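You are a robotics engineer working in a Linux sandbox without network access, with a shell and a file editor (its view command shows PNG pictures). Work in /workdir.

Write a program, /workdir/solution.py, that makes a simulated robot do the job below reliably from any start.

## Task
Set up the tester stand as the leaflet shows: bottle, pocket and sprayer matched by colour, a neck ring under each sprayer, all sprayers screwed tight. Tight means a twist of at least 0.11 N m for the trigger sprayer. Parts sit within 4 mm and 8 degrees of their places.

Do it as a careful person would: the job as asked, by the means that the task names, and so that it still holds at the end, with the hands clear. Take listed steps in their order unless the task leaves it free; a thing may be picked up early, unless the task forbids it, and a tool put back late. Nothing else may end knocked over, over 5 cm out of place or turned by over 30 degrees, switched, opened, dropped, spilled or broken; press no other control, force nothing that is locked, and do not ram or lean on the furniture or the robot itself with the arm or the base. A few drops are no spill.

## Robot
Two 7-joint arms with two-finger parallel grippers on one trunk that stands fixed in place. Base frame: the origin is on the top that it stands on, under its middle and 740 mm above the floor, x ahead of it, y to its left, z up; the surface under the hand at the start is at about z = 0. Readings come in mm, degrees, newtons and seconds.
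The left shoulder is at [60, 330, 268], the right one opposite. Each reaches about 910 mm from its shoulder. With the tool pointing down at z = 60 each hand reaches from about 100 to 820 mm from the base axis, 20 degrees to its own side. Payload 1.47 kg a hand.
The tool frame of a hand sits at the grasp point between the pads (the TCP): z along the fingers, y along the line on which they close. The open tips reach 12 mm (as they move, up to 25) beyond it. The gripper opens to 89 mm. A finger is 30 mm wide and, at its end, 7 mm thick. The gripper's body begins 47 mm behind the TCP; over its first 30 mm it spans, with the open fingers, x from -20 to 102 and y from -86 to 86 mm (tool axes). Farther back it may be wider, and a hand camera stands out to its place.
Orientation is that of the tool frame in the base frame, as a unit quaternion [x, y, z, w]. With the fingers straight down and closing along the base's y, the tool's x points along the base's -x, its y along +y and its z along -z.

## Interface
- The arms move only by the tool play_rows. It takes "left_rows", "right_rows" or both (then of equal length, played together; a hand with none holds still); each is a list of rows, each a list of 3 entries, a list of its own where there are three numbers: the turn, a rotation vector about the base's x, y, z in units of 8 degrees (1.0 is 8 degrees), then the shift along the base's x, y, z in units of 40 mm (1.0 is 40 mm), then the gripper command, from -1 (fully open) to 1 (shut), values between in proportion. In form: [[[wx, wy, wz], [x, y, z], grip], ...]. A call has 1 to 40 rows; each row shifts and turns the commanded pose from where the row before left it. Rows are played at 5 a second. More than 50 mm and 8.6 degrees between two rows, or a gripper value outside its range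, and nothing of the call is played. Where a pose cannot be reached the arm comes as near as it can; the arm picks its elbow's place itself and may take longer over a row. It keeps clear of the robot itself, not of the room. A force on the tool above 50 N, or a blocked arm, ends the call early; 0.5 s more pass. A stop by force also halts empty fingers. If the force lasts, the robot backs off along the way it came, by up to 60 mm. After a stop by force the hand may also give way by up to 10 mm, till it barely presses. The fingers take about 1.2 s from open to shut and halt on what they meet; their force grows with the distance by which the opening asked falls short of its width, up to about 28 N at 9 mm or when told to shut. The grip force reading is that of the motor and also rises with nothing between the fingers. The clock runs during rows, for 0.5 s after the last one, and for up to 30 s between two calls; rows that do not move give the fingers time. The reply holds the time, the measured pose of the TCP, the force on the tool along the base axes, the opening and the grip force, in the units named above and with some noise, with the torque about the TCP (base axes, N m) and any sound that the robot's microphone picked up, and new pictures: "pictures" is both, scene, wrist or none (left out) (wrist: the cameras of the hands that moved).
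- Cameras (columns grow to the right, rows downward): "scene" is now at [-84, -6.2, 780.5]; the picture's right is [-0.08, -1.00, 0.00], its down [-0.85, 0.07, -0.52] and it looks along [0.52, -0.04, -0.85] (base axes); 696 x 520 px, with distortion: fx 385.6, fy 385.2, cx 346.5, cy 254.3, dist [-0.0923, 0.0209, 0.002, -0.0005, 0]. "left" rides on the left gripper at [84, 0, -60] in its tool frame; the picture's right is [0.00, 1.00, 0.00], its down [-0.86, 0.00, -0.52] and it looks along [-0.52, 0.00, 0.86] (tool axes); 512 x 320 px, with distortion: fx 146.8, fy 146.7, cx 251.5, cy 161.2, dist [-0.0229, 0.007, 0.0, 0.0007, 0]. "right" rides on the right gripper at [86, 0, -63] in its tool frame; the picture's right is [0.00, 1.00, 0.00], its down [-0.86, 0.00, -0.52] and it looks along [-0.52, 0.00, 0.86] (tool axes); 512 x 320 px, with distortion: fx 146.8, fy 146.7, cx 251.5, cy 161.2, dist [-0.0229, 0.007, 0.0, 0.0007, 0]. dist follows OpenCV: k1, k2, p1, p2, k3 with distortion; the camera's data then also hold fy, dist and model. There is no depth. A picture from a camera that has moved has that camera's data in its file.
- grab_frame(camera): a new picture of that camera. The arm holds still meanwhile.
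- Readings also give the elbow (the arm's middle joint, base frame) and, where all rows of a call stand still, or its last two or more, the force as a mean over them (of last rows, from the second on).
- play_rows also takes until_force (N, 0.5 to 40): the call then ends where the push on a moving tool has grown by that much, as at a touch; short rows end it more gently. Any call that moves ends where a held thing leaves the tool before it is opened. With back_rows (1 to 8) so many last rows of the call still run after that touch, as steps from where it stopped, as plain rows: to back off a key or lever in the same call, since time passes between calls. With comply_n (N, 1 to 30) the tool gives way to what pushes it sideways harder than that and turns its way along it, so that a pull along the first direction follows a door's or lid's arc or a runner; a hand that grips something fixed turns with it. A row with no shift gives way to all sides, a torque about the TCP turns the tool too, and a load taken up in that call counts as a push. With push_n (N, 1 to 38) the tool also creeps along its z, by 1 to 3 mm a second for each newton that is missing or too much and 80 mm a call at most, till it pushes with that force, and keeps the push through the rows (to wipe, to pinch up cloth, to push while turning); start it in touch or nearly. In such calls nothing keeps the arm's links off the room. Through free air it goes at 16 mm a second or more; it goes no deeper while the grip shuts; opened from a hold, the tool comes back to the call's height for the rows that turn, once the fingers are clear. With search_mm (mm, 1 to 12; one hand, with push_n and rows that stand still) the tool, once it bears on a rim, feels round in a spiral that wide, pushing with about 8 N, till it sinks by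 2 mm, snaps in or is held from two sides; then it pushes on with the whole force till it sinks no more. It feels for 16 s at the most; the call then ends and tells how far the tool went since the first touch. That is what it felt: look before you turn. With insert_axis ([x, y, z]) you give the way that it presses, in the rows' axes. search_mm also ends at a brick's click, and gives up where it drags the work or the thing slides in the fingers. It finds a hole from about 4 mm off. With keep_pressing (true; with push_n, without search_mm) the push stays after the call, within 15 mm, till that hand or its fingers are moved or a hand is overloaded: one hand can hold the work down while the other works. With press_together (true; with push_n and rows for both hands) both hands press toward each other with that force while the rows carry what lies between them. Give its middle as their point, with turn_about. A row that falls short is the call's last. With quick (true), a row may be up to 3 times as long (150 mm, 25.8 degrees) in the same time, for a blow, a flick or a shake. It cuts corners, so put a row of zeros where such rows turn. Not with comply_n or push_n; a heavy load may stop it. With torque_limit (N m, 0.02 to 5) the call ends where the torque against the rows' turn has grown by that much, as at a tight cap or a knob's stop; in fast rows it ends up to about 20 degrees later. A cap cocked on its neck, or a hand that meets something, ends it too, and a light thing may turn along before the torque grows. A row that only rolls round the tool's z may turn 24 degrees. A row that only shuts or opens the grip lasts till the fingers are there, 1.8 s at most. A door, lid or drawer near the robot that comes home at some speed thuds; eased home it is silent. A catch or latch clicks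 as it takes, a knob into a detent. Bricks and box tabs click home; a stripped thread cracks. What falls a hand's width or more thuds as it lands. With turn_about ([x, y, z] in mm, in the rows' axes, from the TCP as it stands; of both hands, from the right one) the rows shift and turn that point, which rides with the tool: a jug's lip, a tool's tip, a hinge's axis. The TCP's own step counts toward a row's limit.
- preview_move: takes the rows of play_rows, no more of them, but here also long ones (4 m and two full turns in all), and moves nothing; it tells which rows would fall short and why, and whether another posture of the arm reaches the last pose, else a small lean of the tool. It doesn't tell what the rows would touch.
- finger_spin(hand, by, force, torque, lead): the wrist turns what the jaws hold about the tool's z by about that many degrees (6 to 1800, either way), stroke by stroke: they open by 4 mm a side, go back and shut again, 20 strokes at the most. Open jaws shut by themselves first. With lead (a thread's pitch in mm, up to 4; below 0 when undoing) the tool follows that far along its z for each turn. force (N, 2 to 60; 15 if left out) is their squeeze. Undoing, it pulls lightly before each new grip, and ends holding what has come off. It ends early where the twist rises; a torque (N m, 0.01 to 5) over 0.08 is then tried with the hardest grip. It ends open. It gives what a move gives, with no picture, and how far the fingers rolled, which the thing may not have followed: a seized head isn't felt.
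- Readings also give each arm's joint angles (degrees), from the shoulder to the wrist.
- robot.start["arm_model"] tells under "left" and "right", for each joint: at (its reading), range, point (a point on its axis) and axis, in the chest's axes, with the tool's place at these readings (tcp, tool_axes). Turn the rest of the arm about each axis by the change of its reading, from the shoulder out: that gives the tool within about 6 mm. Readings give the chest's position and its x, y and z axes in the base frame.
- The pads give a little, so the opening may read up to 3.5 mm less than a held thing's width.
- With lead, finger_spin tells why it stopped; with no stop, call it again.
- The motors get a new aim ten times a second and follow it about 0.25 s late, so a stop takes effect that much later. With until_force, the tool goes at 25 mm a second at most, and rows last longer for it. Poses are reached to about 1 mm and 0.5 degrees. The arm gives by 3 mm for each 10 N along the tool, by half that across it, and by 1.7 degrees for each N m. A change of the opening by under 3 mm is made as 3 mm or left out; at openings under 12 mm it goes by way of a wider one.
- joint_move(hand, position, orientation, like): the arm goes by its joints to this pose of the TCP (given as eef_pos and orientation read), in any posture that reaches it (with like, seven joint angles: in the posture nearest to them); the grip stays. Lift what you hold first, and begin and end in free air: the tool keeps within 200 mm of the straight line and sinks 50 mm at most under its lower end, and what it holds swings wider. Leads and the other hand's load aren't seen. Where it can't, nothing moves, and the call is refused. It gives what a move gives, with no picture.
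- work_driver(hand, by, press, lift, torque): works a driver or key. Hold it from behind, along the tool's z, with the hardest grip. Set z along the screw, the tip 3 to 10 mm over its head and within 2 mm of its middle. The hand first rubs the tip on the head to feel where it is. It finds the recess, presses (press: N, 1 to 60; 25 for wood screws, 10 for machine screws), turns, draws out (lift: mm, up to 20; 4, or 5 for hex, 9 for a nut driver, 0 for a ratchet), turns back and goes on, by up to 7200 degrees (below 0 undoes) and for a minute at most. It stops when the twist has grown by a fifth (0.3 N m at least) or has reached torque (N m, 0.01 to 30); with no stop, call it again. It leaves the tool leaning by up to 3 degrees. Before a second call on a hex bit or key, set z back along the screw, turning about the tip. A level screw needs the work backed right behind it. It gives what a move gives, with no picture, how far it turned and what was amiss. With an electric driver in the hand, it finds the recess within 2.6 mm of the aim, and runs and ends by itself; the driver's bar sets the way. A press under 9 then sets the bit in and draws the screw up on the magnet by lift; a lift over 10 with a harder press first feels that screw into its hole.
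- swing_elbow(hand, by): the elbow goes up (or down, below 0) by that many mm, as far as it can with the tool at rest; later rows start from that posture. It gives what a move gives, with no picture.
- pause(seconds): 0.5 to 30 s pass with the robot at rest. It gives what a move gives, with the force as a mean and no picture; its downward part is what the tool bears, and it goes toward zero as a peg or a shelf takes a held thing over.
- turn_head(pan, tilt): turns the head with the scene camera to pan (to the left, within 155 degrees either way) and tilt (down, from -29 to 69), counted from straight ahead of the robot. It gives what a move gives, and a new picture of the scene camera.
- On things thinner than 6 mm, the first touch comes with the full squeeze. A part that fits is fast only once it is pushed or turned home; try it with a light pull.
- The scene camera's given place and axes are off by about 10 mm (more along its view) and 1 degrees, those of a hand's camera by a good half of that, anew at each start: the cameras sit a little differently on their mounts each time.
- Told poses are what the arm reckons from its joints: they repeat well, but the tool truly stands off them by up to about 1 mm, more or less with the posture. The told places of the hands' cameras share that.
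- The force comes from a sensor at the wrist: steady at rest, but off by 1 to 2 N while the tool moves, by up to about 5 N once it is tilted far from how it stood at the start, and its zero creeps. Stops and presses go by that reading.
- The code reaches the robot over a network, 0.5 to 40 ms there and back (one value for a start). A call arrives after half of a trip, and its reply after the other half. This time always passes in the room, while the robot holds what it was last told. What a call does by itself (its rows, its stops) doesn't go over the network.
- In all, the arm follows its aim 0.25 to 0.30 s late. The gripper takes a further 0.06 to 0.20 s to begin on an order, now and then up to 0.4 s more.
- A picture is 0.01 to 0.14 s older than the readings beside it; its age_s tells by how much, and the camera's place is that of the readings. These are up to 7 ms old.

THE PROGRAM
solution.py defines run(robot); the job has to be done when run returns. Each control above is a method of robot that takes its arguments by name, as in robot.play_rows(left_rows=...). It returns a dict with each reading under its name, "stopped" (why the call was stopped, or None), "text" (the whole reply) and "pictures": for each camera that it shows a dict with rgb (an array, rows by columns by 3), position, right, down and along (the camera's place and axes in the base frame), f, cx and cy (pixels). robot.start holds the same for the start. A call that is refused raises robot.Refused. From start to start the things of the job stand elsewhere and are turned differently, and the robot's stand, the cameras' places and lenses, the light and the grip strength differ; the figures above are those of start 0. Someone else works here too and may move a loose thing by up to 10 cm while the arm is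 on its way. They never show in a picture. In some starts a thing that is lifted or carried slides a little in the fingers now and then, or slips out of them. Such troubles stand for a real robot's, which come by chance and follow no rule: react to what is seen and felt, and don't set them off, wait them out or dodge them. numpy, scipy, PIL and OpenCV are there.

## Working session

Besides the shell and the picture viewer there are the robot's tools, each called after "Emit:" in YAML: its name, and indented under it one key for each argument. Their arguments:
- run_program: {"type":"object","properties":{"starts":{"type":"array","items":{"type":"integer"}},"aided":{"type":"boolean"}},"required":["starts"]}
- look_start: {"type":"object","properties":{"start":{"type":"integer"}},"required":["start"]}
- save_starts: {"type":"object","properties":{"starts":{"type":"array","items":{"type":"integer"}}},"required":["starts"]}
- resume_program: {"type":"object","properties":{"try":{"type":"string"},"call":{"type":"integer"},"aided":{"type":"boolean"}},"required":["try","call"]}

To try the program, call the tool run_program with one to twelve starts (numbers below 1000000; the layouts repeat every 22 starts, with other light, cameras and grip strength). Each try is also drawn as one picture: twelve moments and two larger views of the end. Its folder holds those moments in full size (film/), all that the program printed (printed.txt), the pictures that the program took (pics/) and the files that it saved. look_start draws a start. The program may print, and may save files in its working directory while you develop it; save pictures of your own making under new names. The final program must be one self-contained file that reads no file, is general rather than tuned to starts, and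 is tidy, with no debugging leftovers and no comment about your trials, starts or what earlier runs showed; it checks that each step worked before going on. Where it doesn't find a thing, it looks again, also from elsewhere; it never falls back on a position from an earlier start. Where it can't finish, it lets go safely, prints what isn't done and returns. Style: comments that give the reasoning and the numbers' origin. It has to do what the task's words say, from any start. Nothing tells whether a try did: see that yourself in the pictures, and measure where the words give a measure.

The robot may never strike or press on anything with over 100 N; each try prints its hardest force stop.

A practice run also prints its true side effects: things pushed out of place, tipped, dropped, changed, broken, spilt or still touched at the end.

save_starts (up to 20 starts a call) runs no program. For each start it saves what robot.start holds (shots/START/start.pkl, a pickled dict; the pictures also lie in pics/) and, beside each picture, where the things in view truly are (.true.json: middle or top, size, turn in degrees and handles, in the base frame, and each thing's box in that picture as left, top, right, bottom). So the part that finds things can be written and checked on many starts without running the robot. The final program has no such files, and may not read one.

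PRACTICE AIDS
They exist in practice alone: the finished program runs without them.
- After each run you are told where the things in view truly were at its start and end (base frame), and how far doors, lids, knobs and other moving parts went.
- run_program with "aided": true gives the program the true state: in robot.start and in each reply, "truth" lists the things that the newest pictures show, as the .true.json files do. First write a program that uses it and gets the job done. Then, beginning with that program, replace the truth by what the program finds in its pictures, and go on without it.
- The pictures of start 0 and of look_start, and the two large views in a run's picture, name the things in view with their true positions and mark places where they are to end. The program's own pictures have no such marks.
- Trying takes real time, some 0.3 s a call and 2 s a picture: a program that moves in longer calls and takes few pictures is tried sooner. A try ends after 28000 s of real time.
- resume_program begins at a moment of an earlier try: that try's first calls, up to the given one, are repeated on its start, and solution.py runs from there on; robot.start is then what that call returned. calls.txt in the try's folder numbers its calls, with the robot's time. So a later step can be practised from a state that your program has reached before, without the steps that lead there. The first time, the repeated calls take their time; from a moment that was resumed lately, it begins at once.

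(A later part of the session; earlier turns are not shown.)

```bash
cd /workdir/dev; cat s9_job.py
```

```text
from s8_hands import *  #DEV

# ---------------------------------------------------------------- the job

THREADED = MOUTH - 4    # the height of a sprayer's collar on its bottle where the thread takes
# From there the thread has three turns to its stop. The seal is met 30 degrees before, and the twist then
# grows by about 0.006 N m a degree; 4 degrees short of the stop it is well over what is asked for.
SEAL, TIGHT_AT, PITCH = 1050.0, 1076.0, 3.0
TIGHT = 0.155           # the 0.11 N m asked for, the thread's own friction (0.03) and the sensor's noise
AT_STOP = 0.18          # the twist with the seal fully pressed
CLEAR_OF_HEAD = 42.0    # an opening that passes a sprayer's head and does not reach its neighbours
SEATED = (1.5, 1.5, 0.3, 0.5, 0.5, 2)       # how far a thing that is in place may be from where it is thought
ATTEMPTS = 8            # failures of one step after which the job is given up

# One of things is to go onto host, at the pose seat in the host's frame.
Step = collections.namedtuple('Step', 'words things host seat')


class Job:
    """Puts the things in their places and screws the sprayers on."""

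    def __init__(self, controls):
        controls = DEBUG.wrap(controls)  #DEV
        self.robot = Robot(controls)
        self.bench = Bench(self.robot)
        self.hands = Hands(self.bench)
        self.screwed = {}       # how far each sprayer on a bottle has been turned, till it is tight
        self.failures = collections.Counter()       # of each step
        self.undone = collections.Counter()         # how often each sprayer was unscrewed again
        DEBUG.job = self; DEBUG.restore(self)  #DEV

    # ------------------------------------------------------------ putting a thing in its place

    def line_up(self, hand, host, seat):
        """Brings the held thing over its seat on host; gives the tool's pose for the seat itself.

        Both are measured in the same pictures, so that most of the cameras' errors drop out.
        """
        bench = self.bench
        thing, seen = bench.grips[hand][0], host.put(host.pose)
        height = ENTRY[thing.kind] + HOVER
        for attempt in range(3):
            bench.travel(hand, raised(seen.pose @ seat, height) @ inverse(bench.grips[hand][1]))
            # The end of a long thing is far off after a small swing, and what has slid has swung too.
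            views, seen.pose = bench.inspect(hand, attempt > 0 or thing.kind not in ('bottle', 'ring')), host.pose
            fit(views, [seen], bench.known(host), SEATED)
            quality, length = match(views, seen, bench.known(host))
            if quality < GONE / 2 and length > 50:      # the sign hides most of the post
                if host is not bench.stand:
                    bench.forget(host)
                raise Trouble(f'the {host.name} is not to be seen under the {thing.name}')
            miss = offset(thing, thing.pose, raised(seen.pose @ seat, height))
            DEBUG.log('  line up', host.name, seen.middle() - host.middle(), quality, 'miss', miss, DEBUG.off(self.robot, seen))  #DEV
            if miss < 4:
                break
        return seen.pose @ seat @ inverse(bench.grips[hand][1])

    def lower(self, hand, tool, force=5):
        """Goes down till it touches, at most 4 mm past tool; tells how far short of tool it ended."""
        robot = self.robot
        robot.touch(hand, raised(tool, -4), force)
        DEBUG.log('  lowered', (robot.pose(hand) - tool)[:3, 3], robot.force(hand))  #DEV
        if not robot.holds(hand):
            raise Trouble(f'the {hand} hand has lost its load')
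        return (robot.pose(hand) - tool)[2, 3]

    def has_caught(self, hand, sprayer):
        """Whether the held sprayer has taken the thread: then a lift takes the bottle along."""
        bench, robot, lift = self.bench, self.robot, 24     # less than a pocket's depth
        bottle, landed, qualities = bench.bottles[sprayer.colour], robot.pose(hand), []
        robot.touch(hand, raised(landed, lift), 8)
        view = robot.view(hand)
        others = [thing for thing in bench.known(bottle) if thing.kind != 'ring']
        for height in (0, lift):
            seen = bottle.put(raised(bottle.pose, height))
            fit([view], [seen], others, SEATED)
            qualities.append(match([view], seen, others)[0])
        DEBUG.log('  caught?', np.array(qualities))  #DEV
        self.lower(hand, landed)
        return qualities[1] > qualities[0]

    def feel_in(self, hand, tool, rim, enough):
        """Lowers the held thing over a rim, that high over its seat, till it is less than enough short of tool.

        Where it lands on the rim, the torque at the wrist tells on which side. A ring, collar or socket is
        then moved toward that side, a bottle or post away from it. It is lifted for that, as it would
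        drag a loose bottle or post along.
        """
        robot, (thing, grip) = self.robot, self.bench.grips[hand]
        step = {'bottle': -1.6, 'post': -1.0}.get(thing.kind, 1.0)
        # The arm's give makes some 10 N of 5.5 mm. So much under its edge would swing a bottle in the fingers.
        press = 3.5 if thing.kind == 'bottle' else 5.5
        drift = np.zeros(3)
        for attempt in itertools.count():
            robot.go(hand, raised(tool, rim + 4), exact=True)
            free = robot.wrench(hand)
            rim = self.lower(hand, tool)
            # A sprayer that has slid in the fingers takes the thread sooner than reckoned.
            if rim < enough or (attempt and thing.kind == 'sprayer' and self.has_caught(hand, thing)):
                return
            if attempt == (3 if thing.kind == 'post' else 10):      # pressing swings the post in the fingers
                robot.go(hand, raised(tool, ENTRY[thing.kind] + HOVER))
                raise Trouble(f'the {thing.name} does not go in')
            landed = robot.pose(hand)
            robot.play(hand, leg(landed, raised(landed, -press)), rest=0)
            force, torque = robot.wrench(hand) - free
            pressed = robot.pose(hand)
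            axis = (pressed @ grip - pressed)[:3, 3]
            if thing.kind != 'sprayer':
                axis[2] = moved(pressed @ grip, thing.shape.corners)[:, 2].min() - pressed[2, 3]
            side = ((axis[2] * force + 1000 * np.cross(Z, torque)) / max(force[2], 1) - axis) * (1, 1, 0)
            # A pocket's bevels twist a bottle that is askew toward the way in which it fits.
            couple = torque[2] - np.cross(axis + side, force)[2] / 1000
            yaw = 2.5 * np.sign(couple) if thing.kind in ('bottle', 'post') and abs(couple) > 0.05 else 0
            DEBUG.log('  pressed', (pressed - tool)[:3, 3], force, torque, 'side', side, couple, yaw)  #DEV
            if force[2] > 2:
                # A third of the last step is kept: that speeds a long way and shortens a step back.
                middle, drift = shift(*(landed @ grip)[:3, 3]), (unit(side) * step + drift / 3) * (yaw == 0)
                tool = shift(*drift) @ middle @ turn(Z, yaw) @ inverse(middle) @ tool
                robot.go(hand, raised(landed, 2))
            else:       # it has slipped over the rim, and goes on from there
                rim -= press + 4

    def put(self, things, host, seat):
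        """Puts one of things on its seat, which is given in the host's frame."""
        bench, robot, kind = self.bench, self.robot, things[0].kind
        goals = [host.pose @ seat @ alike for alike in ALIKE[kind]]
        for thing in things:        # what slipped out over its place may have fallen right into it
            if kind != 'sprayer' and not bench.grips and thing not in bench.given_up:
                bench.seek(thing)
                if any(apart(thing.pose, goal) < 3.5 and angle_between(thing.pose, goal) < 10 for goal in goals):
                    return bench.fixed.add(thing)
        hand, goal = self.hands.fetch(things, goals)
        thing = bench.grips[hand][0]
        bench.bound_for[thing] = goal
        DEBUG.tag = 'place'  #DEV
        tool = self.line_up(hand, host, inverse(host.pose) @ goal)
        if kind == 'sprayer':       # first the tube goes into the mouth, then the collar over the neck
            robot.go(hand, raised(tool, ENTRY[kind] + 6), exact=True)
            if self.lower(hand, raised(tool, 20), 3) > 0:
                robot.go(hand, raised(tool, ENTRY[kind] + HOVER))
                raise Trouble("the tube missed the bottle's mouth")
            self.feel_in(hand, tool, MOUTH - THREADED + 1, 2.2)
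            held = robot.pose(hand) @ bench.grips[hand][1]
            bench.grips[hand] = thing, inverse(robot.pose(hand)) @ raised(held, (goal - held)[2, 3])
            self.screwed[thing] = 0.0
        else:
            # A thing that has slid in the fingers is seated that much sooner.
            self.feel_in(hand, tool, ENTRY[kind] + 2, 10)
            if kind == 'post':      # beside its socket it goes as deep, and would fall over
                bench.inspect(hand, True)
                if offset(thing, thing.pose, goal) > 12:
                    robot.touch(hand, raised(robot.pose(hand), ENTRY[kind] + HOVER), 8)
                    raise Trouble('the post went down beside its socket')
            self.hands.let_go(hand)
            self.check(hand, thing, goal)

    def check(self, hand, thing, goal):
        """Looks whether the thing is at goal, and if so counts it as placed."""
        bench = self.bench
        DEBUG.tag = 'check'  #DEV
        view, thing.pose = self.robot.view(hand), goal
        fit([view], [thing], bench.known(thing), SEATED)
        quality = match([view], thing, bench.known(thing))[0]
        DEBUG.log('placed', thing.name, thing.middle() - thing.put(goal).middle(), rotvec(thing.pose @ inverse(goal)), quality, DEBUG.off(self.robot, thing), 't', self.robot.reading['time'])  #DEV
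        if quality < GONE:
            bench.forget(thing)
            raise Trouble(f'the {thing.name} is not in its place')
        bench.fixed.add(thing)

    # ------------------------------------------------------------ screwing

    def swivel(self, hand, sprayer, angle, **options):
        """Turns the gripped sprayer clockwise about its own axis; tells why it was stopped, if it was."""
        robot, axis = self.robot, shift(*sprayer.pose[:3, 3])
        start, count = robot.pose(hand), math.ceil(abs(angle) / 8)
        poses = [axis @ turn(Z, -angle * (k + 1) / count) @ inverse(axis) @ start for k in range(count)]
        stopped = robot.play(hand, poses, **options)
        turned = angle / 2 + wrap(heading(start) - heading(robot.pose(hand)) - angle / 2)
        rise = PITCH * (max(self.screwed[sprayer], 0) - max(self.screwed[sprayer] + turned, 0)) / 360
        sprayer.pose = axis @ shift(z=rise) @ turn(Z, -turned) @ inverse(axis) @ sprayer.pose
        self.screwed[sprayer] += turned
        return stopped

    def regrip(self, hand, sprayer, sense):
        """Lets go of the head and takes it again half a turn back; it is oblong, so less will not do."""
        robot, shut = self.robot, self.robot.asked[hand]
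        tool = sprayer.pose @ grasps_of('sprayer')[0].pose
        tool = max((tool @ half for half in HALF_TURNS), key=lambda pose: -pose[:3, 0] @ robot.pose(hand)[:3, 0])
        robot.open_to(hand, CLEAR_OF_HEAD)
        clear = raised(robot.pose(hand), 34)
        roll = [clear @ turn(Z, -20 * k * sense) for k in range(1, 10)]     # a row that only rolls may turn 24 degrees
        robot.play(hand, leg(robot.pose(hand), clear) + roll, rest=0)
        robot.go(hand, raised(tool, 34))
        robot.go(hand, tool, exact=True)
        robot.open_to(hand, shut)
        if not robot.holds(hand):
            raise Trouble(f'the {hand} hand did not get hold of the {sprayer.name} again')

    def wind(self, hand, sprayer, up_to, **options):
        """Turns the sprayer till its count is up_to or it is stopped, in strokes as long as the wrist allows."""
        robot, sense = self.robot, np.sign(up_to - self.screwed[sprayer])
        for _ in range(12):
            tool, left = robot.pose(hand), abs(up_to - self.screwed[sprayer])
            room = max(angle for angle in range(0, 260, 20) if robot.arms[hand].track(
                robot.joints(hand), [tool @ turn(Z, part * sense) for part in range(20, angle + 1, 20)]))
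            last = left + 50 <= room        # the last stroke leaves room for tightening
            stroke = left if last else min(room, left - 20)
            stopped = stroke > 0 and self.swivel(hand, sprayer, stroke * sense, **options)
            DEBUG.log('  stroke', self.screwed[sprayer], (robot.pose(hand) - sprayer.pose)[:3, 3], robot.force(hand), robot.torque(hand)[2], robot.joints(hand)[6], robot.opening(hand), (stopped or '')[:60])  #DEV
            if last or stopped:
                return
            self.regrip(hand, sprayer, sense)
        raise Trouble(f'the {hand} wrist has no room to turn the {sprayer.name}')

    def tighten(self, hand, sprayer, zero):
        """A stop by torque backs off again, so the end is felt for in small steps; tells whether it came.

        Once it is tight, it is still turned on to bring the nozzle to the front, but not against the stop.
        """
        robot, end = self.robot, self.screwed[sprayer] + 45
        while self.screwed[sprayer] < end:
            felt = robot.torque(hand)[2] - zero
            if felt > TIGHT - 0.04:
                felt = robot.wrench(hand)[1, 2] - zero
            DEBUG.log('  tighten', self.screwed[sprayer], felt, heading(sprayer.pose))  #DEV
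            if felt > (TIGHT if self.screwed[sprayer] > TIGHT_AT - 3 else AT_STOP):
                return True
            if self.swivel(hand, sprayer, 7 if felt < 0.06 else 2.5):
                raise Trouble(f'the {sprayer.name} is stuck')
        return False

    def screw(self, sprayer):
        """Screws the sprayer tight. If that comes at the wrong count, it is cocked or askew, and is undone again."""
        bench, robot = self.bench, self.robot
        hand = next(iter(bench.grips), None) or self.hands.take([sprayer], [self.bench.bound_for[sprayer]])
        bench.known()
        del bench.grips[hand]       # from here on the bottle carries it
        zero = robot.wrench(hand)[1, 2]
        DEBUG.log('  engaged', sprayer.pose[:3, 3], heading(sprayer.pose), zero)  #DEV
        if self.screwed[sprayer] < SEAL:
            self.wind(hand, sprayer, SEAL, push_n=4, torque_limit=0.15)
        tight = self.tighten(hand, sprayer, zero)
        if not tight:       # the thread may have taken late
            self.wind(hand, sprayer, self.screwed[sprayer] + 400, push_n=4, torque_limit=0.1)
            tight = self.tighten(hand, sprayer, zero)
        # Of the 8 degrees allowed, one is kept for the measuring. A nozzle that is askew a third time is left so.
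        tolerance = 7 if self.undone[sprayer] < 2 else 180
        if not tight or abs(self.screwed[sprayer] - TIGHT_AT) > tolerance:
            self.undone[sprayer] += 1
            self.screwed[sprayer] = min(self.screwed[sprayer], TIGHT_AT)
            self.wind(hand, sprayer, -60, push_n=1)
            del self.screwed[sprayer]
            raise Trouble(f'the {sprayer.name} did not get tight with its nozzle to the front')
        robot.open_to(hand, CLEAR_OF_HEAD)
        robot.go(hand, raised(robot.pose(hand), 60))
        self.check(hand, sprayer, sprayer.pose)
        del self.screwed[sprayer]

    # ------------------------------------------------------------ the whole

    def steps(self):
        """What the leaflet still asks for, stage by stage."""
        bench, stages = self.bench, [[], [], [], [], []]
        loose = [ring for ring in bench.rings if ring not in bench.fixed]
        for colour, bottle in bench.bottles.items():
            sprayer, place = bench.sprayers[colour], bench.stand.pose @ shift(*SEATS[colour])
            if bottle not in bench.fixed:
                stages[0].append(Step(f'the {bottle.name} in its pocket', [bottle], bench.stand, shift(*SEATS[colour])))
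            if all(ring in loose or apart(ring.pose, raised(place, SHOULDER)) > 20 for ring in bench.rings):
                rings = sorted(loose, key=lambda ring: 0 if ring.pose is None else apart(ring.pose, place))
                stages[1].insert(0, Step(f'a ring on the {bottle.name}', rings, bottle, shift(z=SHOULDER)))
            if sprayer not in bench.fixed:
                # The thread takes wherever it is begun, so the nozzle is set to end up at the front.
                place = bottle.pose if bottle in bench.fixed else place
                seat = inverse(place) @ at(moved(place, Z * THREADED), bench.stand.pose) @ turn(Z, TIGHT_AT)
                stages[2].append(Step(f'the {sprayer.name} tight on its bottle', [sprayer], bottle, seat))
        if bench.post not in bench.fixed:
            seat = shift(z=SOCKET_FLOOR + POST_LENGTH / 2)
            stages[3].append(Step('the post in its socket', [bench.post], bench.stand, seat))
        else:       # of the poses in which it looks the same, the one that is square with the stand
            bench.post.pose = min((bench.post.pose @ alike for alike in ALIKE['post']),
                                  key=lambda pose: angle_between(pose, bench.stand.pose))
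        if bench.sign not in bench.fixed:
            seat = shift(z=POST_LENGTH / 2 - SIGN_DEPTH)
            stages[4].append(Step('the sign on the post', [bench.sign], bench.post, seat))
        return [stage for stage in stages if stage]

    def work(self):
        """Does step after step. After trouble the state is taken anew from what is felt and seen."""
        bench, hands = self.bench, self.hands
        bench.survey()
        if DEBUG.survey_only:  #DEV
            DEBUG.truth = self.robot.controls.start['truth'] + DEBUG.seen  #DEV
            for t in bench.things: DEBUG.log('result', t.name, *(['MISSING'] if t.pose is None else [t.middle(), DEBUG.off(self.robot, t)]))  #DEV
            raise DEBUG.Enough()  #DEV
        while stages := self.steps():
            # What is in hand is finished first. Else a step that fails waits for the others of its stage,
            # whose things may be in its way.
            begun = [held for held, _ in bench.grips.values()] + list(self.screwed)
            step = min(stages[0], key=lambda step: (not set(begun) & set(step.things), self.failures[step.words] // 3))
            try:
                if not self.screwed:
                    self.put(step.things, step.host, step.seat)
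                if self.screwed:
                    self.screw(step.things[0])
                hands.tried.clear()
                bench.bound_for.clear()
            except Trouble as trouble:
                DEBUG.log('TROUBLE', step.words, '-', trouble, 't', self.robot.reading['time'])  #DEV
                DEBUG.tag = 'trouble'; self.robot.view('scene')  #DEV
                self.failures[step.words] += 1
                if self.failures[step.words] == ATTEMPTS:
                    raise
                with contextlib.suppress(Trouble):
                    hands.recover()
                    # What keeps failing in this grip is put down, to be looked at and gripped anew.
                    if bench.grips and self.failures[step.words] % 2 == 0:
                        hands.set_down(next(iter(bench.grips)))

    def finish(self):
        """Puts down what is still held and takes the hands clear."""
        with contextlib.suppress(Trouble):
            self.hands.recover()
        for hand in [*self.bench.grips] * 3:
            with contextlib.suppress(Trouble):
                if hand in self.bench.grips:
                    self.hands.set_down(hand)
        for hand in HANDS:
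            with contextlib.suppress(Trouble):
                if hand in self.bench.grips:        # no spot was found: straight down till it rests
                    self.robot.touch(hand, at(self.robot.pose(hand)[:3, 3] * (1, 1, 0), self.robot.pose(hand)), 3)
                    self.hands.let_go(hand)
                self.bench.park(hand)


def run(robot):
    job = Job(robot)
    try:
        job.work()
    except DEBUG.Enough: pass  #DEV
    except Trouble as trouble:
        left = [step.words for stage in job.steps() for step in stage] if job.bench.stand.pose is not None else ['all']
        print(f'Stopped: {trouble}. Not done: {"; ".join(left)}.')
    finally:
        job.finish()
```

```bash
cd /workdir/dev; python build.py; tail -3 ../solution.py; mkdir -p old/v10; cp s[0-9]_*.py old/v10/; cat sm.sh
```

```text
2281 lines
        print(f'Stopped: {trouble}. Not done: {"; ".join(left)}.')
    finally:
        job.finish()
#!/bin/bash
# sm.sh RUN-prefix : short summary of the unusual events
for d in /workdir/runs/$1*; do echo "== $(basename $d) $(grep -c ' placed ' $d/log.txt) placed, pressed $(grep -c ' pressed ' $d/log.txt), twist $(grep -B1 ' placed .* sprayer' $d/log.txt | grep tighten | awk '{printf "%.0f/%.2f ", $(NF-2), $(NF-1)}') $(tail -1 $d/log.txt | cut -c1-12)"
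grep -E 'TROUBLE|dropped|balked|no way|back off|set down' $d/log.txt | sed -e 's/  */ /g; s/\[ /[/g; s/ \]/]/g' | cut -c1-${W:-200} | head -${2:-12}
awk '/ stand \[/{f=1} f && / find /' $d/log.txt | sed -e 's/  */ /g; s/\[ /[/g; s/ \]/]/g' | cut -c1-170 | head -${3:-4}
done
```

Emit:
run_program:
  starts: [23,35,42,45]
  aided: true

```text
start 23: the program ran to its end; ended at 1582 s after 867 calls; force stops 0; side effects: none; picture: runs/040_start23/film.png
truly, at the start (base frame, mm): spray bottle middle [309.0, 147.0, 80.0], turned 60.0 degrees; neck ring middle [338.0, -225.0, 9.0], turned -7.0 degrees; spray bottle middle [357.0, 445.0, 80.0], turned 164.0 degrees; neck ring middle [331.0, -306.0, 9.0], turned -151.0 degrees; spray bottle middle [420.0, 136.0, 80.0], turned -134.0 degrees; neck ring middle [269.0, -378.0, 9.0], turned 62.0 degrees; spray bottle middle [329.0, 294.0, 80.0], turned -141.0 degrees; neck ring middle [300.0, -489.0, 9.0], turned 43.0 degrees; square post middle [220.0, 15.0, 8.0], turned -86.0 degrees; tester sign middle [85.0, 181.0, 45.0], turned 49.0 degrees; trigger sprayer middle [354.0, -370.0, 18.0], turned -61.0 degrees; trigger sprayer middle [442.0, -209.0, 21.0], turned 148.0 degrees; trigger sprayer middle [410.0, -527.0, 18.0], turned 169.0 degrees; trigger sprayer middle [506.0, -314.0, 18.0], turned -58.0 degrees; leaflet middle [677.0, 350.0, 133.0], turned -92.0 degrees
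truly, at the end (base frame, mm): spray bottle middle [458.0, 8.0, 118.0], turned 87.0 degrees; neck ring middle [457.0, 8.0, 173.0], turned 4.0 degrees; spray bottle middle [458.0, -108.0, 118.0], turned 87.0 degrees; neck ring middle [457.0, -109.0, 173.0], turned 0.0 degrees; spray bottle middle [342.0, 8.0, 88.0], turned -93.0 degrees; neck ring middle [342.0, 7.0, 143.0], turned 119.0 degrees; spray bottle middle [342.0, -108.0, 88.0], turned 87.0 degrees; neck ring middle [342.0, -108.0, 143.0], turned 102.0 degrees; square post middle [400.0, -50.0, 133.0], turned 0.0 degrees; tester sign middle [400.0, -50.0, 283.0], turned 90.0 degrees; trigger sprayer middle [450.0, 7.0, 158.0], turned -89.0 degrees; trigger sprayer middle [450.0, -109.0, 158.0], turned -88.0 degrees; trigger sprayer middle [334.0, 8.0, 128.0], turned -92.0 degrees; trigger sprayer middle [334.0, -108.0, 128.0], turned -89.0 degrees

start 35: the program ran to its end; ended at 1578 s after 930 calls; force stops 0; side effects: none; picture: runs/040_start35/film.png
truly, at the start (base frame, mm): spray bottle middle [386.0, 101.0, 80.0], turned -154.0 degrees; neck ring middle [179.0, -192.0, 9.0], turned 87.0 degrees; spray bottle middle [491.0, 324.0, 80.0], turned -44.0 degrees; neck ring middle [299.0, -310.0, 9.0], turned -142.0 degrees; spray bottle middle [492.0, 183.0, 80.0], turned -76.0 degrees; neck ring middle [264.0, -406.0, 9.0], turned 108.0 degrees; spray bottle middle [306.0, 243.0, 80.0], turned -140.0 degrees; neck ring middle [391.0, -607.0, 9.0], turned 93.0 degrees; square post middle [274.0, 36.0, 8.0], turned -100.0 degrees; tester sign middle [161.0, 12.0, 45.0], turned 107.0 degrees; trigger sprayer middle [422.0, -380.0, 96.0], turned -90.0 degrees; trigger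 sprayer middle [422.0, -260.0, 96.0], turned -90.0 degrees; trigger sprayer middle [422.0, -440.0, 96.0], turned -90.0 degrees; trigger sprayer middle [422.0, -320.0, 96.0], turned -90.0 degrees; leaflet middle [683.0, 375.0, 133.0], turned -89.0 degrees
truly, at the end (base frame, mm): spray bottle middle [458.0, 8.0, 118.0], turned -93.0 degrees; neck ring middle [459.0, 8.0, 173.0], turned 77.0 degrees; spray bottle middle [458.0, -108.0, 118.0], turned -93.0 degrees; neck ring middle [458.0, -108.0, 173.0], turned 168.0 degrees; spray bottle middle [342.0, 8.0, 88.0], turned -93.0 degrees; neck ring middle [342.0, 7.0, 143.0], turned -174.0 degrees; spray bottle middle [342.0, -108.0, 88.0], turned -93.0 degrees; neck ring middle [341.0, -109.0, 143.0], turned 155.0 degrees; square post middle [400.0, -50.0, 133.0], turned 0.0 degrees; tester sign middle [400.0, -51.0, 283.0], turned 90.0 degrees; trigger sprayer middle [450.0, 8.0, 158.0], turned -90.0 degrees; trigger sprayer middle [450.0, -108.0, 158.0], turned -91.0 degrees; trigger sprayer middle [334.0, 8.0, 128.0], turned -90.0 degrees; trigger sprayer middle [334.0, -108.0, 128.0], turned -92.0 degrees

start 42: the program ran to its end; ended at 1580 s after 879 calls; force stops 0; side effects: none; picture: runs/040_start42/film.png
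truly, at the start (base frame, mm): spray bottle middle [403.0, 251.0, 80.0], turned 62.0 degrees; neck ring middle [234.0, -126.0, 9.0], turned 41.0 degrees; spray bottle middle [350.0, 547.0, 80.0], turned 48.0 degrees; neck ring middle [253.0, -256.0, 9.0], turned 77.0 degrees; spray bottle middle [326.0, 266.0, 80.0], turned -100.0 degrees; neck ring middle [322.0, -137.0, 9.0], turned -58.0 degrees; spray bottle middle [310.0, 386.0, 80.0], turned 47.0 degrees; neck ring middle [146.0, -267.0, 9.0], turned -51.0 degrees; square post middle [228.0, 60.0, 8.0], turned -101.0 degrees; tester sign middle [494.0, 357.0, 45.0], turned -93.0 degrees; trigger sprayer middle [422.0, -280.0, 96.0], turned -90.0 degrees; trigger sprayer middle [449.0, -116.0, 18.0], turned 163.0 degrees; trigger sprayer middle [415.0, -424.0, 15.0], turned -131.0 degrees; trigger sprayer middle [422.0, -220.0, 96.0], turned -90.0 degrees; leaflet middle [655.0, 459.0, 133.0], turned -92.0 degrees
truly, at the end (base frame, mm): spray bottle middle [458.0, 108.0, 118.0], turned 87.0 degrees; neck ring middle [458.0, -8.0, 173.0], turned 18.0 degrees; spray bottle middle [458.0, -8.0, 118.0], turned -93.0 degrees; neck ring middle [341.0, 107.0, 143.0], turned 107.0 degrees; spray bottle middle [342.0, 107.0, 88.0], turned -93.0 degrees; neck ring middle [459.0, 108.0, 173.0], turned -22.0 degrees; spray bottle middle [342.0, -8.0, 88.0], turned -93.0 degrees; neck ring middle [341.0, -7.0, 143.0], turned -42.0 degrees; square post middle [400.0, 50.0, 133.0], turned -90.0 degrees; tester sign middle [401.0, 50.0, 283.0], turned 90.0 degrees; trigger sprayer middle [450.0, 109.0, 158.0], turned -92.0 degrees; trigger sprayer middle [450.0, -8.0, 158.0], turned -90.0 degrees; trigger sprayer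 middle [334.0, 107.0, 128.0], turned -88.0 degrees; trigger sprayer middle [334.0, -7.0, 128.0], turned -92.0 degrees

start 45: the program ran to its end; ended at 1793 s after 965 calls; force stops 0; side effects: none; picture: runs/040_start45/film.png
truly, at the start (base frame, mm): spray bottle middle [309.0, 147.0, 80.0], turned 60.0 degrees; neck ring middle [338.0, -225.0, 9.0], turned -7.0 degrees; spray bottle middle [357.0, 445.0, 80.0], turned 164.0 degrees; neck ring middle [331.0, -306.0, 9.0], turned -151.0 degrees; spray bottle middle [420.0, 136.0, 80.0], turned -134.0 degrees; neck ring middle [269.0, -378.0, 9.0], turned 62.0 degrees; spray bottle middle [329.0, 294.0, 80.0], turned -141.0 degrees; neck ring middle [299.0, -489.0, 9.0], turned 43.0 degrees; square post middle [220.0, 15.0, 8.0], turned -86.0 degrees; tester sign middle [85.0, 181.0, 45.0], turned 49.0 degrees; trigger sprayer middle [354.0, -371.0, 18.0], turned -61.0 degrees; trigger sprayer middle [442.0, -209.0, 21.0], turned 148.0 degrees; trigger sprayer middle [410.0, -527.0, 18.0], turned 169.0 degrees; trigger sprayer middle [506.0, -315.0, 18.0], turned -58.0 degrees
truly, at the end (base frame, mm): spray bottle middle [458.0, 8.0, 118.0], turned 87.0 degrees; neck ring middle [457.0, 8.0, 173.0], turned -2.0 degrees; spray bottle middle [458.0, -108.0, 118.0], turned 87.0 degrees; neck ring middle [459.0, -108.0, 173.0], turned 173.0 degrees; spray bottle middle [342.0, 8.0, 88.0], turned -92.0 degrees; neck ring middle [341.0, 7.0, 143.0], turned 68.0 degrees; spray bottle middle [342.0, -108.0, 88.0], turned 87.0 degrees; neck ring middle [342.0, -107.0, 143.0], turned 118.0 degrees; square post middle [400.0, -50.0, 133.0], turned 0.0 degrees; tester sign middle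 [400.0, -50.0, 283.0], turned 90.0 degrees; trigger sprayer middle [450.0, 7.0, 158.0], turned -89.0 degrees; trigger sprayer middle [450.0, -108.0, 158.0], turned -90.0 degrees; trigger sprayer middle [334.0, 7.0, 128.0], turned -87.0 degrees; trigger sprayer middle [334.0, -109.0, 128.0], turned -87.0 degrees
```

```bash
cd /workdir/dev; ./sm.sh 040; grep -v "^$" ../runs/040_start23/printed.txt | tail -3
```

```text
== 040_start23 14 placed, pressed 1, twist 1076/0.17 1079/0.19 1074/0.17 1076/0.18  [ 72 1719s] 
== 040_start35 14 placed, pressed 11, twist 1078/0.17 1076/0.16 1076/0.16 1076/0.17  [ 75 1698s] 
== 040_start42 14 placed, pressed 3, twist 1078/0.16 1074/0.18 1076/0.17 1078/0.18  [ 71 1731s] 
== 040_start45 14 placed, pressed 7, twist 1073/0.16 1074/0.17 1076/0.17 1076/0.17  [ 76 1969s] 
[50 1103s] set down green sprayer [367. 168.3 16.3] lean 92
[60 1547s] find blue sprayer [422.3 -440.2 95.5] lean 0 [0. 0. 0. 0. 0. 0. 0. 0.] off [67.3 -59.2 77.5]
[60 1549s] find blue sprayer [355.6 -380.9 17.7] lean 92 [0.76 0.49 0.76 0.65 0.74 0.12 0.12 0. 0.16] off [0.6 0.1 -0.3]
```

View /workdir/runs/040_start42/film.png

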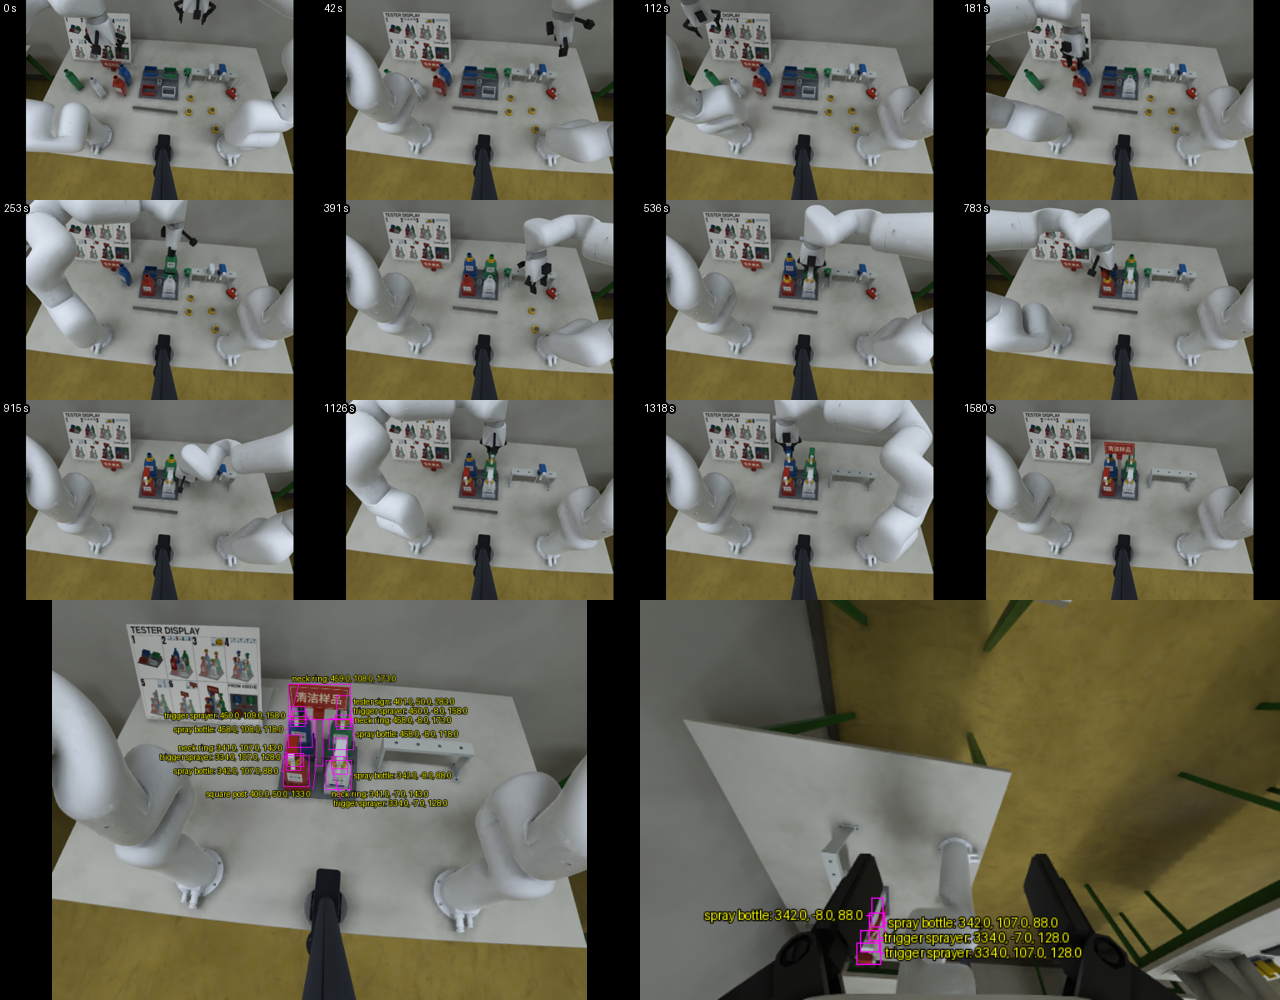

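```bash
cd /workdir/dev; python build.py final; awk 'length>120' ../solution.py; grep -n -i -E "DEBUG|#DEV|truth|pickle|open\(|start [0-9]|trial" ../solution.py; python -m pyflakes ../solution.py 2>&1 | head; python -c "import ast;ast.parse(open('/workdir/solution.py').read())"; sed -n 1,45p ../solution.py; md5sum ../solution.py; cp ../solution.py old/v10/final.py
```

```text
2196 lines
python3.13: No module named pyflakes
"""Sets up the tester stand in the leaflet's order: bottles, neck rings, sprayers, post, sign.

There is no depth, so each thing is known by a model of its shape. It is found by sliding that model
through the colours of several pictures, and measured by fitting its outline to their edges. The same
models keep the arms clear of everything. A thing is looked at again just before it is gripped, as it
may have been moved, and in the fingers over its place, as it may have slid. The last of each way is
made by touch. What lies so that it cannot be placed in one grasp is handed to the other hand.

Lengths are in mm, angles in degrees, forces in N and torques in N m. A pose is a 4 x 4 matrix.
"""
import collections
import contextlib
import functools
import itertools
import math

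import cv2
import numpy as np
from scipy.spatial import cKDTree
from scipy.spatial.distance import cdist
from scipy.spatial.transform import Rotation

X, Y, Z = np.eye(3)
HANDS = ('left', 'right')
COLOURS = ('white', 'red', 'green', 'blue')     # the leaflet's order: front row first


class Trouble(Exception):
    """A step did not work; the message says what was seen or felt."""


class HemmedIn(Trouble):
    """No hand can get at a thing."""


class Balked(Trouble):
    """The robot would not go all the way, as it keeps clear of itself; nothing was touched."""


# ---------------------------------------------------------------- geometry

def unit(v):
    v = np.asarray(v, float)
    return v / np.maximum(np.linalg.norm(v, axis=-1, keepdims=True), 1e-12)

9793e0626c7e13ea9c61df9e976abcf9  ../solution.py
```

Emit:
run_program:
  starts: [66,69,73,76,81,86]

```text
start 66: the program ran to its end; ended at 1814 s after 1000 calls; force stops 0; side effects: none; picture: runs/041_start66/film.png
truly, at the start (base frame, mm): spray bottle middle [362.0, 150.0, 80.0], turned 9.0 degrees; neck ring middle [199.0, -247.0, 9.0], turned -180.0 degrees; spray bottle middle [381.0, 350.0, 80.0], turned -119.0 degrees; neck ring middle [317.0, -308.0, 9.0], turned -59.0 degrees; spray bottle middle [448.0, 240.0, 80.0], turned -176.0 degrees; neck ring middle [277.0, -376.0, 9.0], turned -93.0 degrees; spray bottle middle [228.0, 248.0, 80.0], turned -109.0 degrees; neck ring middle [337.0, -449.0, 9.0], turned 16.0 degrees; square post middle [258.0, -16.0, 8.0], turned -104.0 degrees; tester sign middle [505.0, 360.0, 45.0], turned -123.0 degrees; trigger sprayer middle [531.0, -331.0, 18.0], turned -164.0 degrees; trigger sprayer middle [412.0, -192.0, 17.0],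 turned 88.0 degrees; trigger sprayer middle [422.0, -440.0, 96.0], turned -90.0 degrees; trigger sprayer middle [422.0, -320.0, 96.0], turned -90.0 degrees
truly, at the end (base frame, mm): spray bottle middle [458.0, 8.0, 118.0], turned 88.0 degrees; neck ring middle [458.0, -109.0, 173.0], turned -180.0 degrees; spray bottle middle [458.0, -108.0, 118.0], turned 89.0 degrees; neck ring middle [457.0, 8.0, 173.0], turned -65.0 degrees; spray bottle middle [342.0, 8.0, 88.0], turned 87.0 degrees; neck ring middle [343.0, 9.0, 143.0], turned 10.0 degrees; spray bottle middle [342.0, -108.0, 88.0], turned -93.0 degrees; neck ring middle [341.0, -107.0, 143.0], turned 177.0 degrees; square post middle [400.0, -50.0, 133.0], turned 90.0 degrees; tester sign middle [400.0, -50.0, 283.0], turned 90.0 degrees; trigger sprayer middle [450.0, 7.0, 158.0], turned -87.0 degrees; trigger sprayer middle [450.0, -109.0, 158.0], turned -86.0 degrees; trigger sprayer middle [334.0, 8.0, 128.0], turned -90.0 degrees; trigger sprayer middle [334.0, -108.0, 128.0], turned -88.0 degrees

start 69: the program ran to its end; ended at 1730 s after 952 calls; force stops 0; side effects: none; picture: runs/041_start69/film.png
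truly, at the start (base frame, mm): spray bottle middle [302.0, 161.0, 80.0], turned 113.0 degrees; neck ring middle [338.0, -193.0, 9.0], turned -120.0 degrees; spray bottle middle [415.0, 324.0, 80.0], turned 88.0 degrees; neck ring middle [247.0, -269.0, 9.0], turned 94.0 degrees; spray bottle middle [443.0, 159.0, 80.0], turned 76.0 degrees; neck ring middle [170.0, -417.0, 9.0], turned -95.0 degrees; spray bottle middle [286.0, 277.0, 80.0], turned -68.0 degrees; neck ring middle [268.0, -458.0, 9.0], turned -64.0 degrees; square post middle [229.0, -108.0, 8.0], turned -81.0 degrees; tester sign middle [196.0, 289.0, 45.0], turned 66.0 degrees; trigger sprayer middle [422.0, -380.0, 96.0], turned -90.0 degrees; trigger sprayer middle [422.0, -260.0, 96.0], turned -90.0 degrees; trigger sprayer middle [405.0, -477.0, 18.0], turned -130.0 degrees; trigger sprayer middle [422.0, -320.0, 96.0], turned -90.0 degrees; leaflet middle [677.0, 302.0, 133.0], turned -90.0 degrees
truly, at the end (base frame, mm): spray bottle middle [458.0, 8.0, 118.0], turned 87.0 degrees; neck ring middle [459.0, 9.0, 173.0], turned -135.0 degrees; spray bottle middle [458.0, -108.0, 118.0], turned 87.0 degrees; neck ring middle [458.0, -107.0, 173.0], turned 80.0 degrees; spray bottle middle [342.0, 8.0, 88.0], turned 87.0 degrees; neck ring middle [343.0, 8.0, 143.0], turned 0.0 degrees; spray bottle middle [342.0, -108.0, 88.0], turned -93.0 degrees; neck ring middle [341.0, -108.0, 143.0], turned 40.0 degrees; square post middle [400.0, -50.0, 133.0], turned -90.0 degrees; tester sign middle [400.0, -51.0, 283.0], turned 90.0 degrees; trigger sprayer middle [450.0, 9.0, 158.0], turned -92.0 degrees; trigger sprayer middle [450.0, -108.0, 158.0], turned -93.0 degrees; trigger sprayer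 middle [334.0, 8.0, 128.0], turned -91.0 degrees; trigger sprayer middle [334.0, -108.0, 128.0], turned -89.0 degrees

start 73: the program ran to its end; ended at 1427 s after 788 calls; force stops 0; side effects: none; picture: runs/041_start73/film.png
truly, at the start (base frame, mm): spray bottle middle [273.0, 175.0, 80.0], turned 95.0 degrees; neck ring middle [347.0, -247.0, 9.0], turned -93.0 degrees; spray bottle middle [509.0, 337.0, 80.0], turned 62.0 degrees; neck ring middle [207.0, -244.0, 9.0], turned -62.0 degrees; spray bottle middle [519.0, 103.0, 80.0], turned 139.0 degrees; neck ring middle [335.0, -392.0, 9.0], turned 170.0 degrees; spray bottle middle [402.0, 183.0, 80.0], turned 41.0 degrees; neck ring middle [153.0, -459.0, 9.0], turned 49.0 degrees; square post middle [212.0, -72.0, 8.0], turned -82.0 degrees; tester sign middle [409.0, 396.0, 45.0], turned -122.0 degrees; trigger sprayer middle [422.0, -380.0, 96.0], turned -90.0 degrees; trigger sprayer middle [452.0, -179.0, 20.0], turned -90.0 degrees; trigger sprayer middle [422.0, -440.0, 96.0], turned -90.0 degrees; trigger sprayer middle [422.0, -320.0, 96.0], turned -90.0 degrees; leaflet middle [676.0, 332.0, 133.0], turned -88.0 degrees
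truly, at the end (base frame, mm): spray bottle middle [458.0, 8.0, 118.0], turned 87.0 degrees; neck ring middle [458.0, 8.0, 173.0], turned 130.0 degrees; spray bottle middle [458.0, -109.0, 118.0], turned 87.0 degrees; neck ring middle [459.0, -109.0, 173.0], turned -70.0 degrees; spray bottle middle [342.0, 8.0, 88.0], turned 87.0 degrees; neck ring middle [342.0, 8.0, 143.0], turned -27.0 degrees; spray bottle middle [342.0, -108.0, 88.0], turned 87.0 degrees; neck ring middle [341.0, -108.0, 143.0], turned 143.0 degrees; square post middle [400.0, -50.0, 133.0], turned -90.0 degrees; tester sign middle [400.0, -51.0, 283.0], turned 90.0 degrees; trigger sprayer middle [450.0, 8.0, 158.0], turned -90.0 degrees; trigger sprayer middle [450.0, -109.0, 158.0], turned -88.0 degrees; trigger sprayer middle [334.0, 8.0, 128.0], turned -88.0 degrees; trigger sprayer middle [334.0, -108.0, 128.0], turned -89.0 degrees

start 76: the program ran to its end; ended at 1762 s after 1008 calls; force stops 0; side effects: none; picture: runs/041_start76/film.png
truly, at the start (base frame, mm): spray bottle middle [316.0, 246.0, 80.0], turned -102.0 degrees; neck ring middle [148.0, -102.0, 9.0], turned 155.0 degrees; spray bottle middle [345.0, 468.0, 80.0], turned -145.0 degrees; neck ring middle [132.0, -172.0, 9.0], turned 86.0 degrees; spray bottle middle [419.0, 267.0, 80.0], turned 43.0 degrees; neck ring middle [289.0, -201.0, 9.0], turned -170.0 degrees; spray bottle middle [449.0, 360.0, 80.0], turned 178.0 degrees; neck ring middle [217.0, -312.0, 9.0], turned -66.0 degrees; square post middle [185.0, 93.0, 8.0], turned -96.0 degrees; tester sign middle [50.0, 187.0, 45.0], turned 28.0 degrees; trigger sprayer middle [372.0, -280.0, 96.0], turned -90.0 degrees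; trigger sprayer middle [557.0, 84.0, 18.0], turned 86.0 degrees; trigger sprayer middle [372.0, -340.0, 96.0], turned -90.0 degrees; trigger sprayer middle [372.0, -220.0, 96.0], turned -90.0 degrees; leaflet middle [619.0, 450.0, 133.0], turned -90.0 degrees
truly, at the end (base frame, mm): spray bottle middle [408.0, 108.0, 118.0], turned -93.0 degrees; neck ring middle [408.0, -8.0, 173.0], turned 148.0 degrees; spray bottle middle [408.0, -8.0, 118.0], turned 87.0 degrees; neck ring middle [292.0, 107.0, 143.0], turned 72.0 degrees; spray bottle middle [292.0, 108.0, 88.0], turned 87.0 degrees; neck ring middle [407.0, 108.0, 173.0], turned 83.0 degrees; spray bottle middle [292.0, -8.0, 88.0], turned 87.0 degrees; neck ring middle [292.0, -7.0, 143.0], turned -66.0 degrees; square post middle [350.0, 50.0, 133.0], turned -90.0 degrees; tester sign middle [351.0, 50.0, 283.0], turned 90.0 degrees; trigger sprayer middle [400.0, 108.0, 158.0], turned -90.0 degrees; trigger sprayer middle [400.0, -8.0, 158.0], turned -87.0 degrees; trigger sprayer middle [284.0, 108.0, 128.0], turned -90.0 degrees; trigger sprayer middle [284.0, -8.0, 128.0], turned -89.0 degrees

start 81: the program ran to its end; ended at 1954 s after 1120 calls; force stops 1, the hardest at 54 N; side effects: none; picture: runs/041_start81/film.png
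truly, at the start (base frame, mm): spray bottle middle [331.0, 100.0, 80.0], turned 133.0 degrees; neck ring middle [315.0, -278.0, 9.0], turned 106.0 degrees; spray bottle middle [405.0, 333.0, 80.0], turned 173.0 degrees; neck ring middle [232.0, -355.0, 9.0], turned -32.0 degrees; spray bottle middle [475.0, 130.0, 80.0], turned 15.0 degrees; neck ring middle [302.0, -353.0, 9.0], turned -13.0 degrees; spray bottle middle [312.0, 261.0, 80.0], turned -159.0 degrees; neck ring middle [313.0, -526.0, 9.0], turned -136.0 degrees; square post middle [164.0, -103.0, 8.0], turned -119.0 degrees; tester sign middle [107.0, 124.0, 45.0], turned 45.0 degrees; trigger sprayer middle [372.0, -430.0, 96.0], turned -90.0 degrees; trigger sprayer middle [464.0, -202.0, 18.0], turned -118.0 degrees; trigger sprayer middle [404.0, -471.0, 18.0], turned -49.0 degrees; trigger sprayer middle [454.0, -386.0, 18.0], turned 125.0 degrees; leaflet middle [630.0, 317.0, 133.0], turned -89.0 degrees
truly, at the end (base frame, mm): spray bottle middle [408.0, -42.0, 118.0], turned 87.0 degrees; neck ring middle [408.0, -42.0, 173.0], turned 9.0 degrees; spray bottle middle [408.0, -158.0, 118.0], turned 87.0 degrees; neck ring middle [293.0, -42.0, 143.0], turned -38.0 degrees; spray bottle middle [292.0, -42.0, 88.0], turned -92.0 degrees; neck ring middle [409.0, -158.0, 173.0], turned 160.0 degrees; spray bottle middle [292.0, -158.0, 88.0], turned 87.0 degrees; neck ring middle [292.0, -159.0, 143.0], turned -71.0 degrees; square post middle [350.0, -100.0, 133.0], turned -91.0 degrees; tester sign middle [350.0, -101.0, 283.0], turned -91.0 degrees; trigger sprayer middle [400.0, -42.0, 158.0], turned -90.0 degrees; trigger sprayer middle [400.0, -158.0, 158.0], turned -90.0 degrees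; trigger sprayer middle [284.0, -43.0, 128.0], turned -87.0 degrees; trigger sprayer middle [284.0, -159.0, 128.0], turned -86.0 degrees

start 86: the program ran to its end; ended at 1674 s after 953 calls; force stops 0; side effects: none; picture: runs/041_start86/film.png
truly, at the start (base frame, mm): spray bottle middle [403.0, 251.0, 80.0], turned 62.0 degrees; neck ring middle [234.0, -126.0, 9.0], turned 41.0 degrees; spray bottle middle [350.0, 547.0, 80.0], turned 48.0 degrees; neck ring middle [253.0, -256.0, 9.0], turned 77.0 degrees; spray bottle middle [326.0, 266.0, 80.0], turned -100.0 degrees; neck ring middle [322.0, -137.0, 9.0], turned -58.0 degrees; spray bottle middle [310.0, 386.0, 80.0], turned 47.0 degrees; neck ring middle [146.0, -267.0, 9.0], turned -51.0 degrees; square post middle [228.0, 60.0, 8.0], turned -101.0 degrees; tester sign middle [494.0, 357.0, 45.0], turned -93.0 degrees; trigger sprayer middle [422.0, -280.0, 96.0], turned -90.0 degrees; trigger sprayer middle [449.0, -116.0, 18.0], turned 163.0 degrees; trigger sprayer middle [415.0, -424.0, 15.0], turned -131.0 degrees; trigger sprayer middle [422.0, -220.0, 96.0], turned -90.0 degrees; leaflet middle [655.0, 459.0, 133.0], turned -92.0 degrees
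truly, at the end (base frame, mm): spray bottle middle [458.0, 108.0, 118.0], turned 87.0 degrees; neck ring middle [458.0, -9.0, 173.0], turned 13.0 degrees; spray bottle middle [458.0, -8.0, 118.0], turned -93.0 degrees; neck ring middle [341.0, 107.0, 143.0], turned 97.0 degrees; spray bottle middle [342.0, 107.0, 88.0], turned -93.0 degrees; neck ring middle [459.0, 108.0, 173.0], turned -21.0 degrees; spray bottle middle [342.0, -8.0, 88.0], turned -93.0 degrees; neck ring middle [342.0, -7.0, 143.0], turned -49.0 degrees; square post middle [400.0, 50.0, 133.0], turned -90.0 degrees; tester sign middle [400.0, 50.0, 283.0], turned 90.0 degrees; trigger sprayer middle [450.0, 108.0, 158.0], turned -87.0 degrees; trigger sprayer middle [450.0, -8.0, 158.0], turned -90.0 degrees; trigger sprayer middle [334.0, 108.0, 128.0], turned -91.0 degrees; trigger sprayer middle [334.0, -8.0, 128.0], turned -88.0 degrees
```

```bash
cd /workdir/runs/041_start81; cat printed.txt; head -3 calls.txt | cut -c1-300; grep -n -i -E "force|stop" calls.txt | grep -v -i "until_force" | cut -c1-300 | head; ls; ls pics | grep png | wc -l; for d in ../041_*; do cat $d/printed.txt | head -3; done
```

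```text
1 2.0 s play_rows
2 3.7 s play_rows
3 6.0 s joint_move
calls.txt
film
film.png
pics
printed.txt
solution.py
94
```

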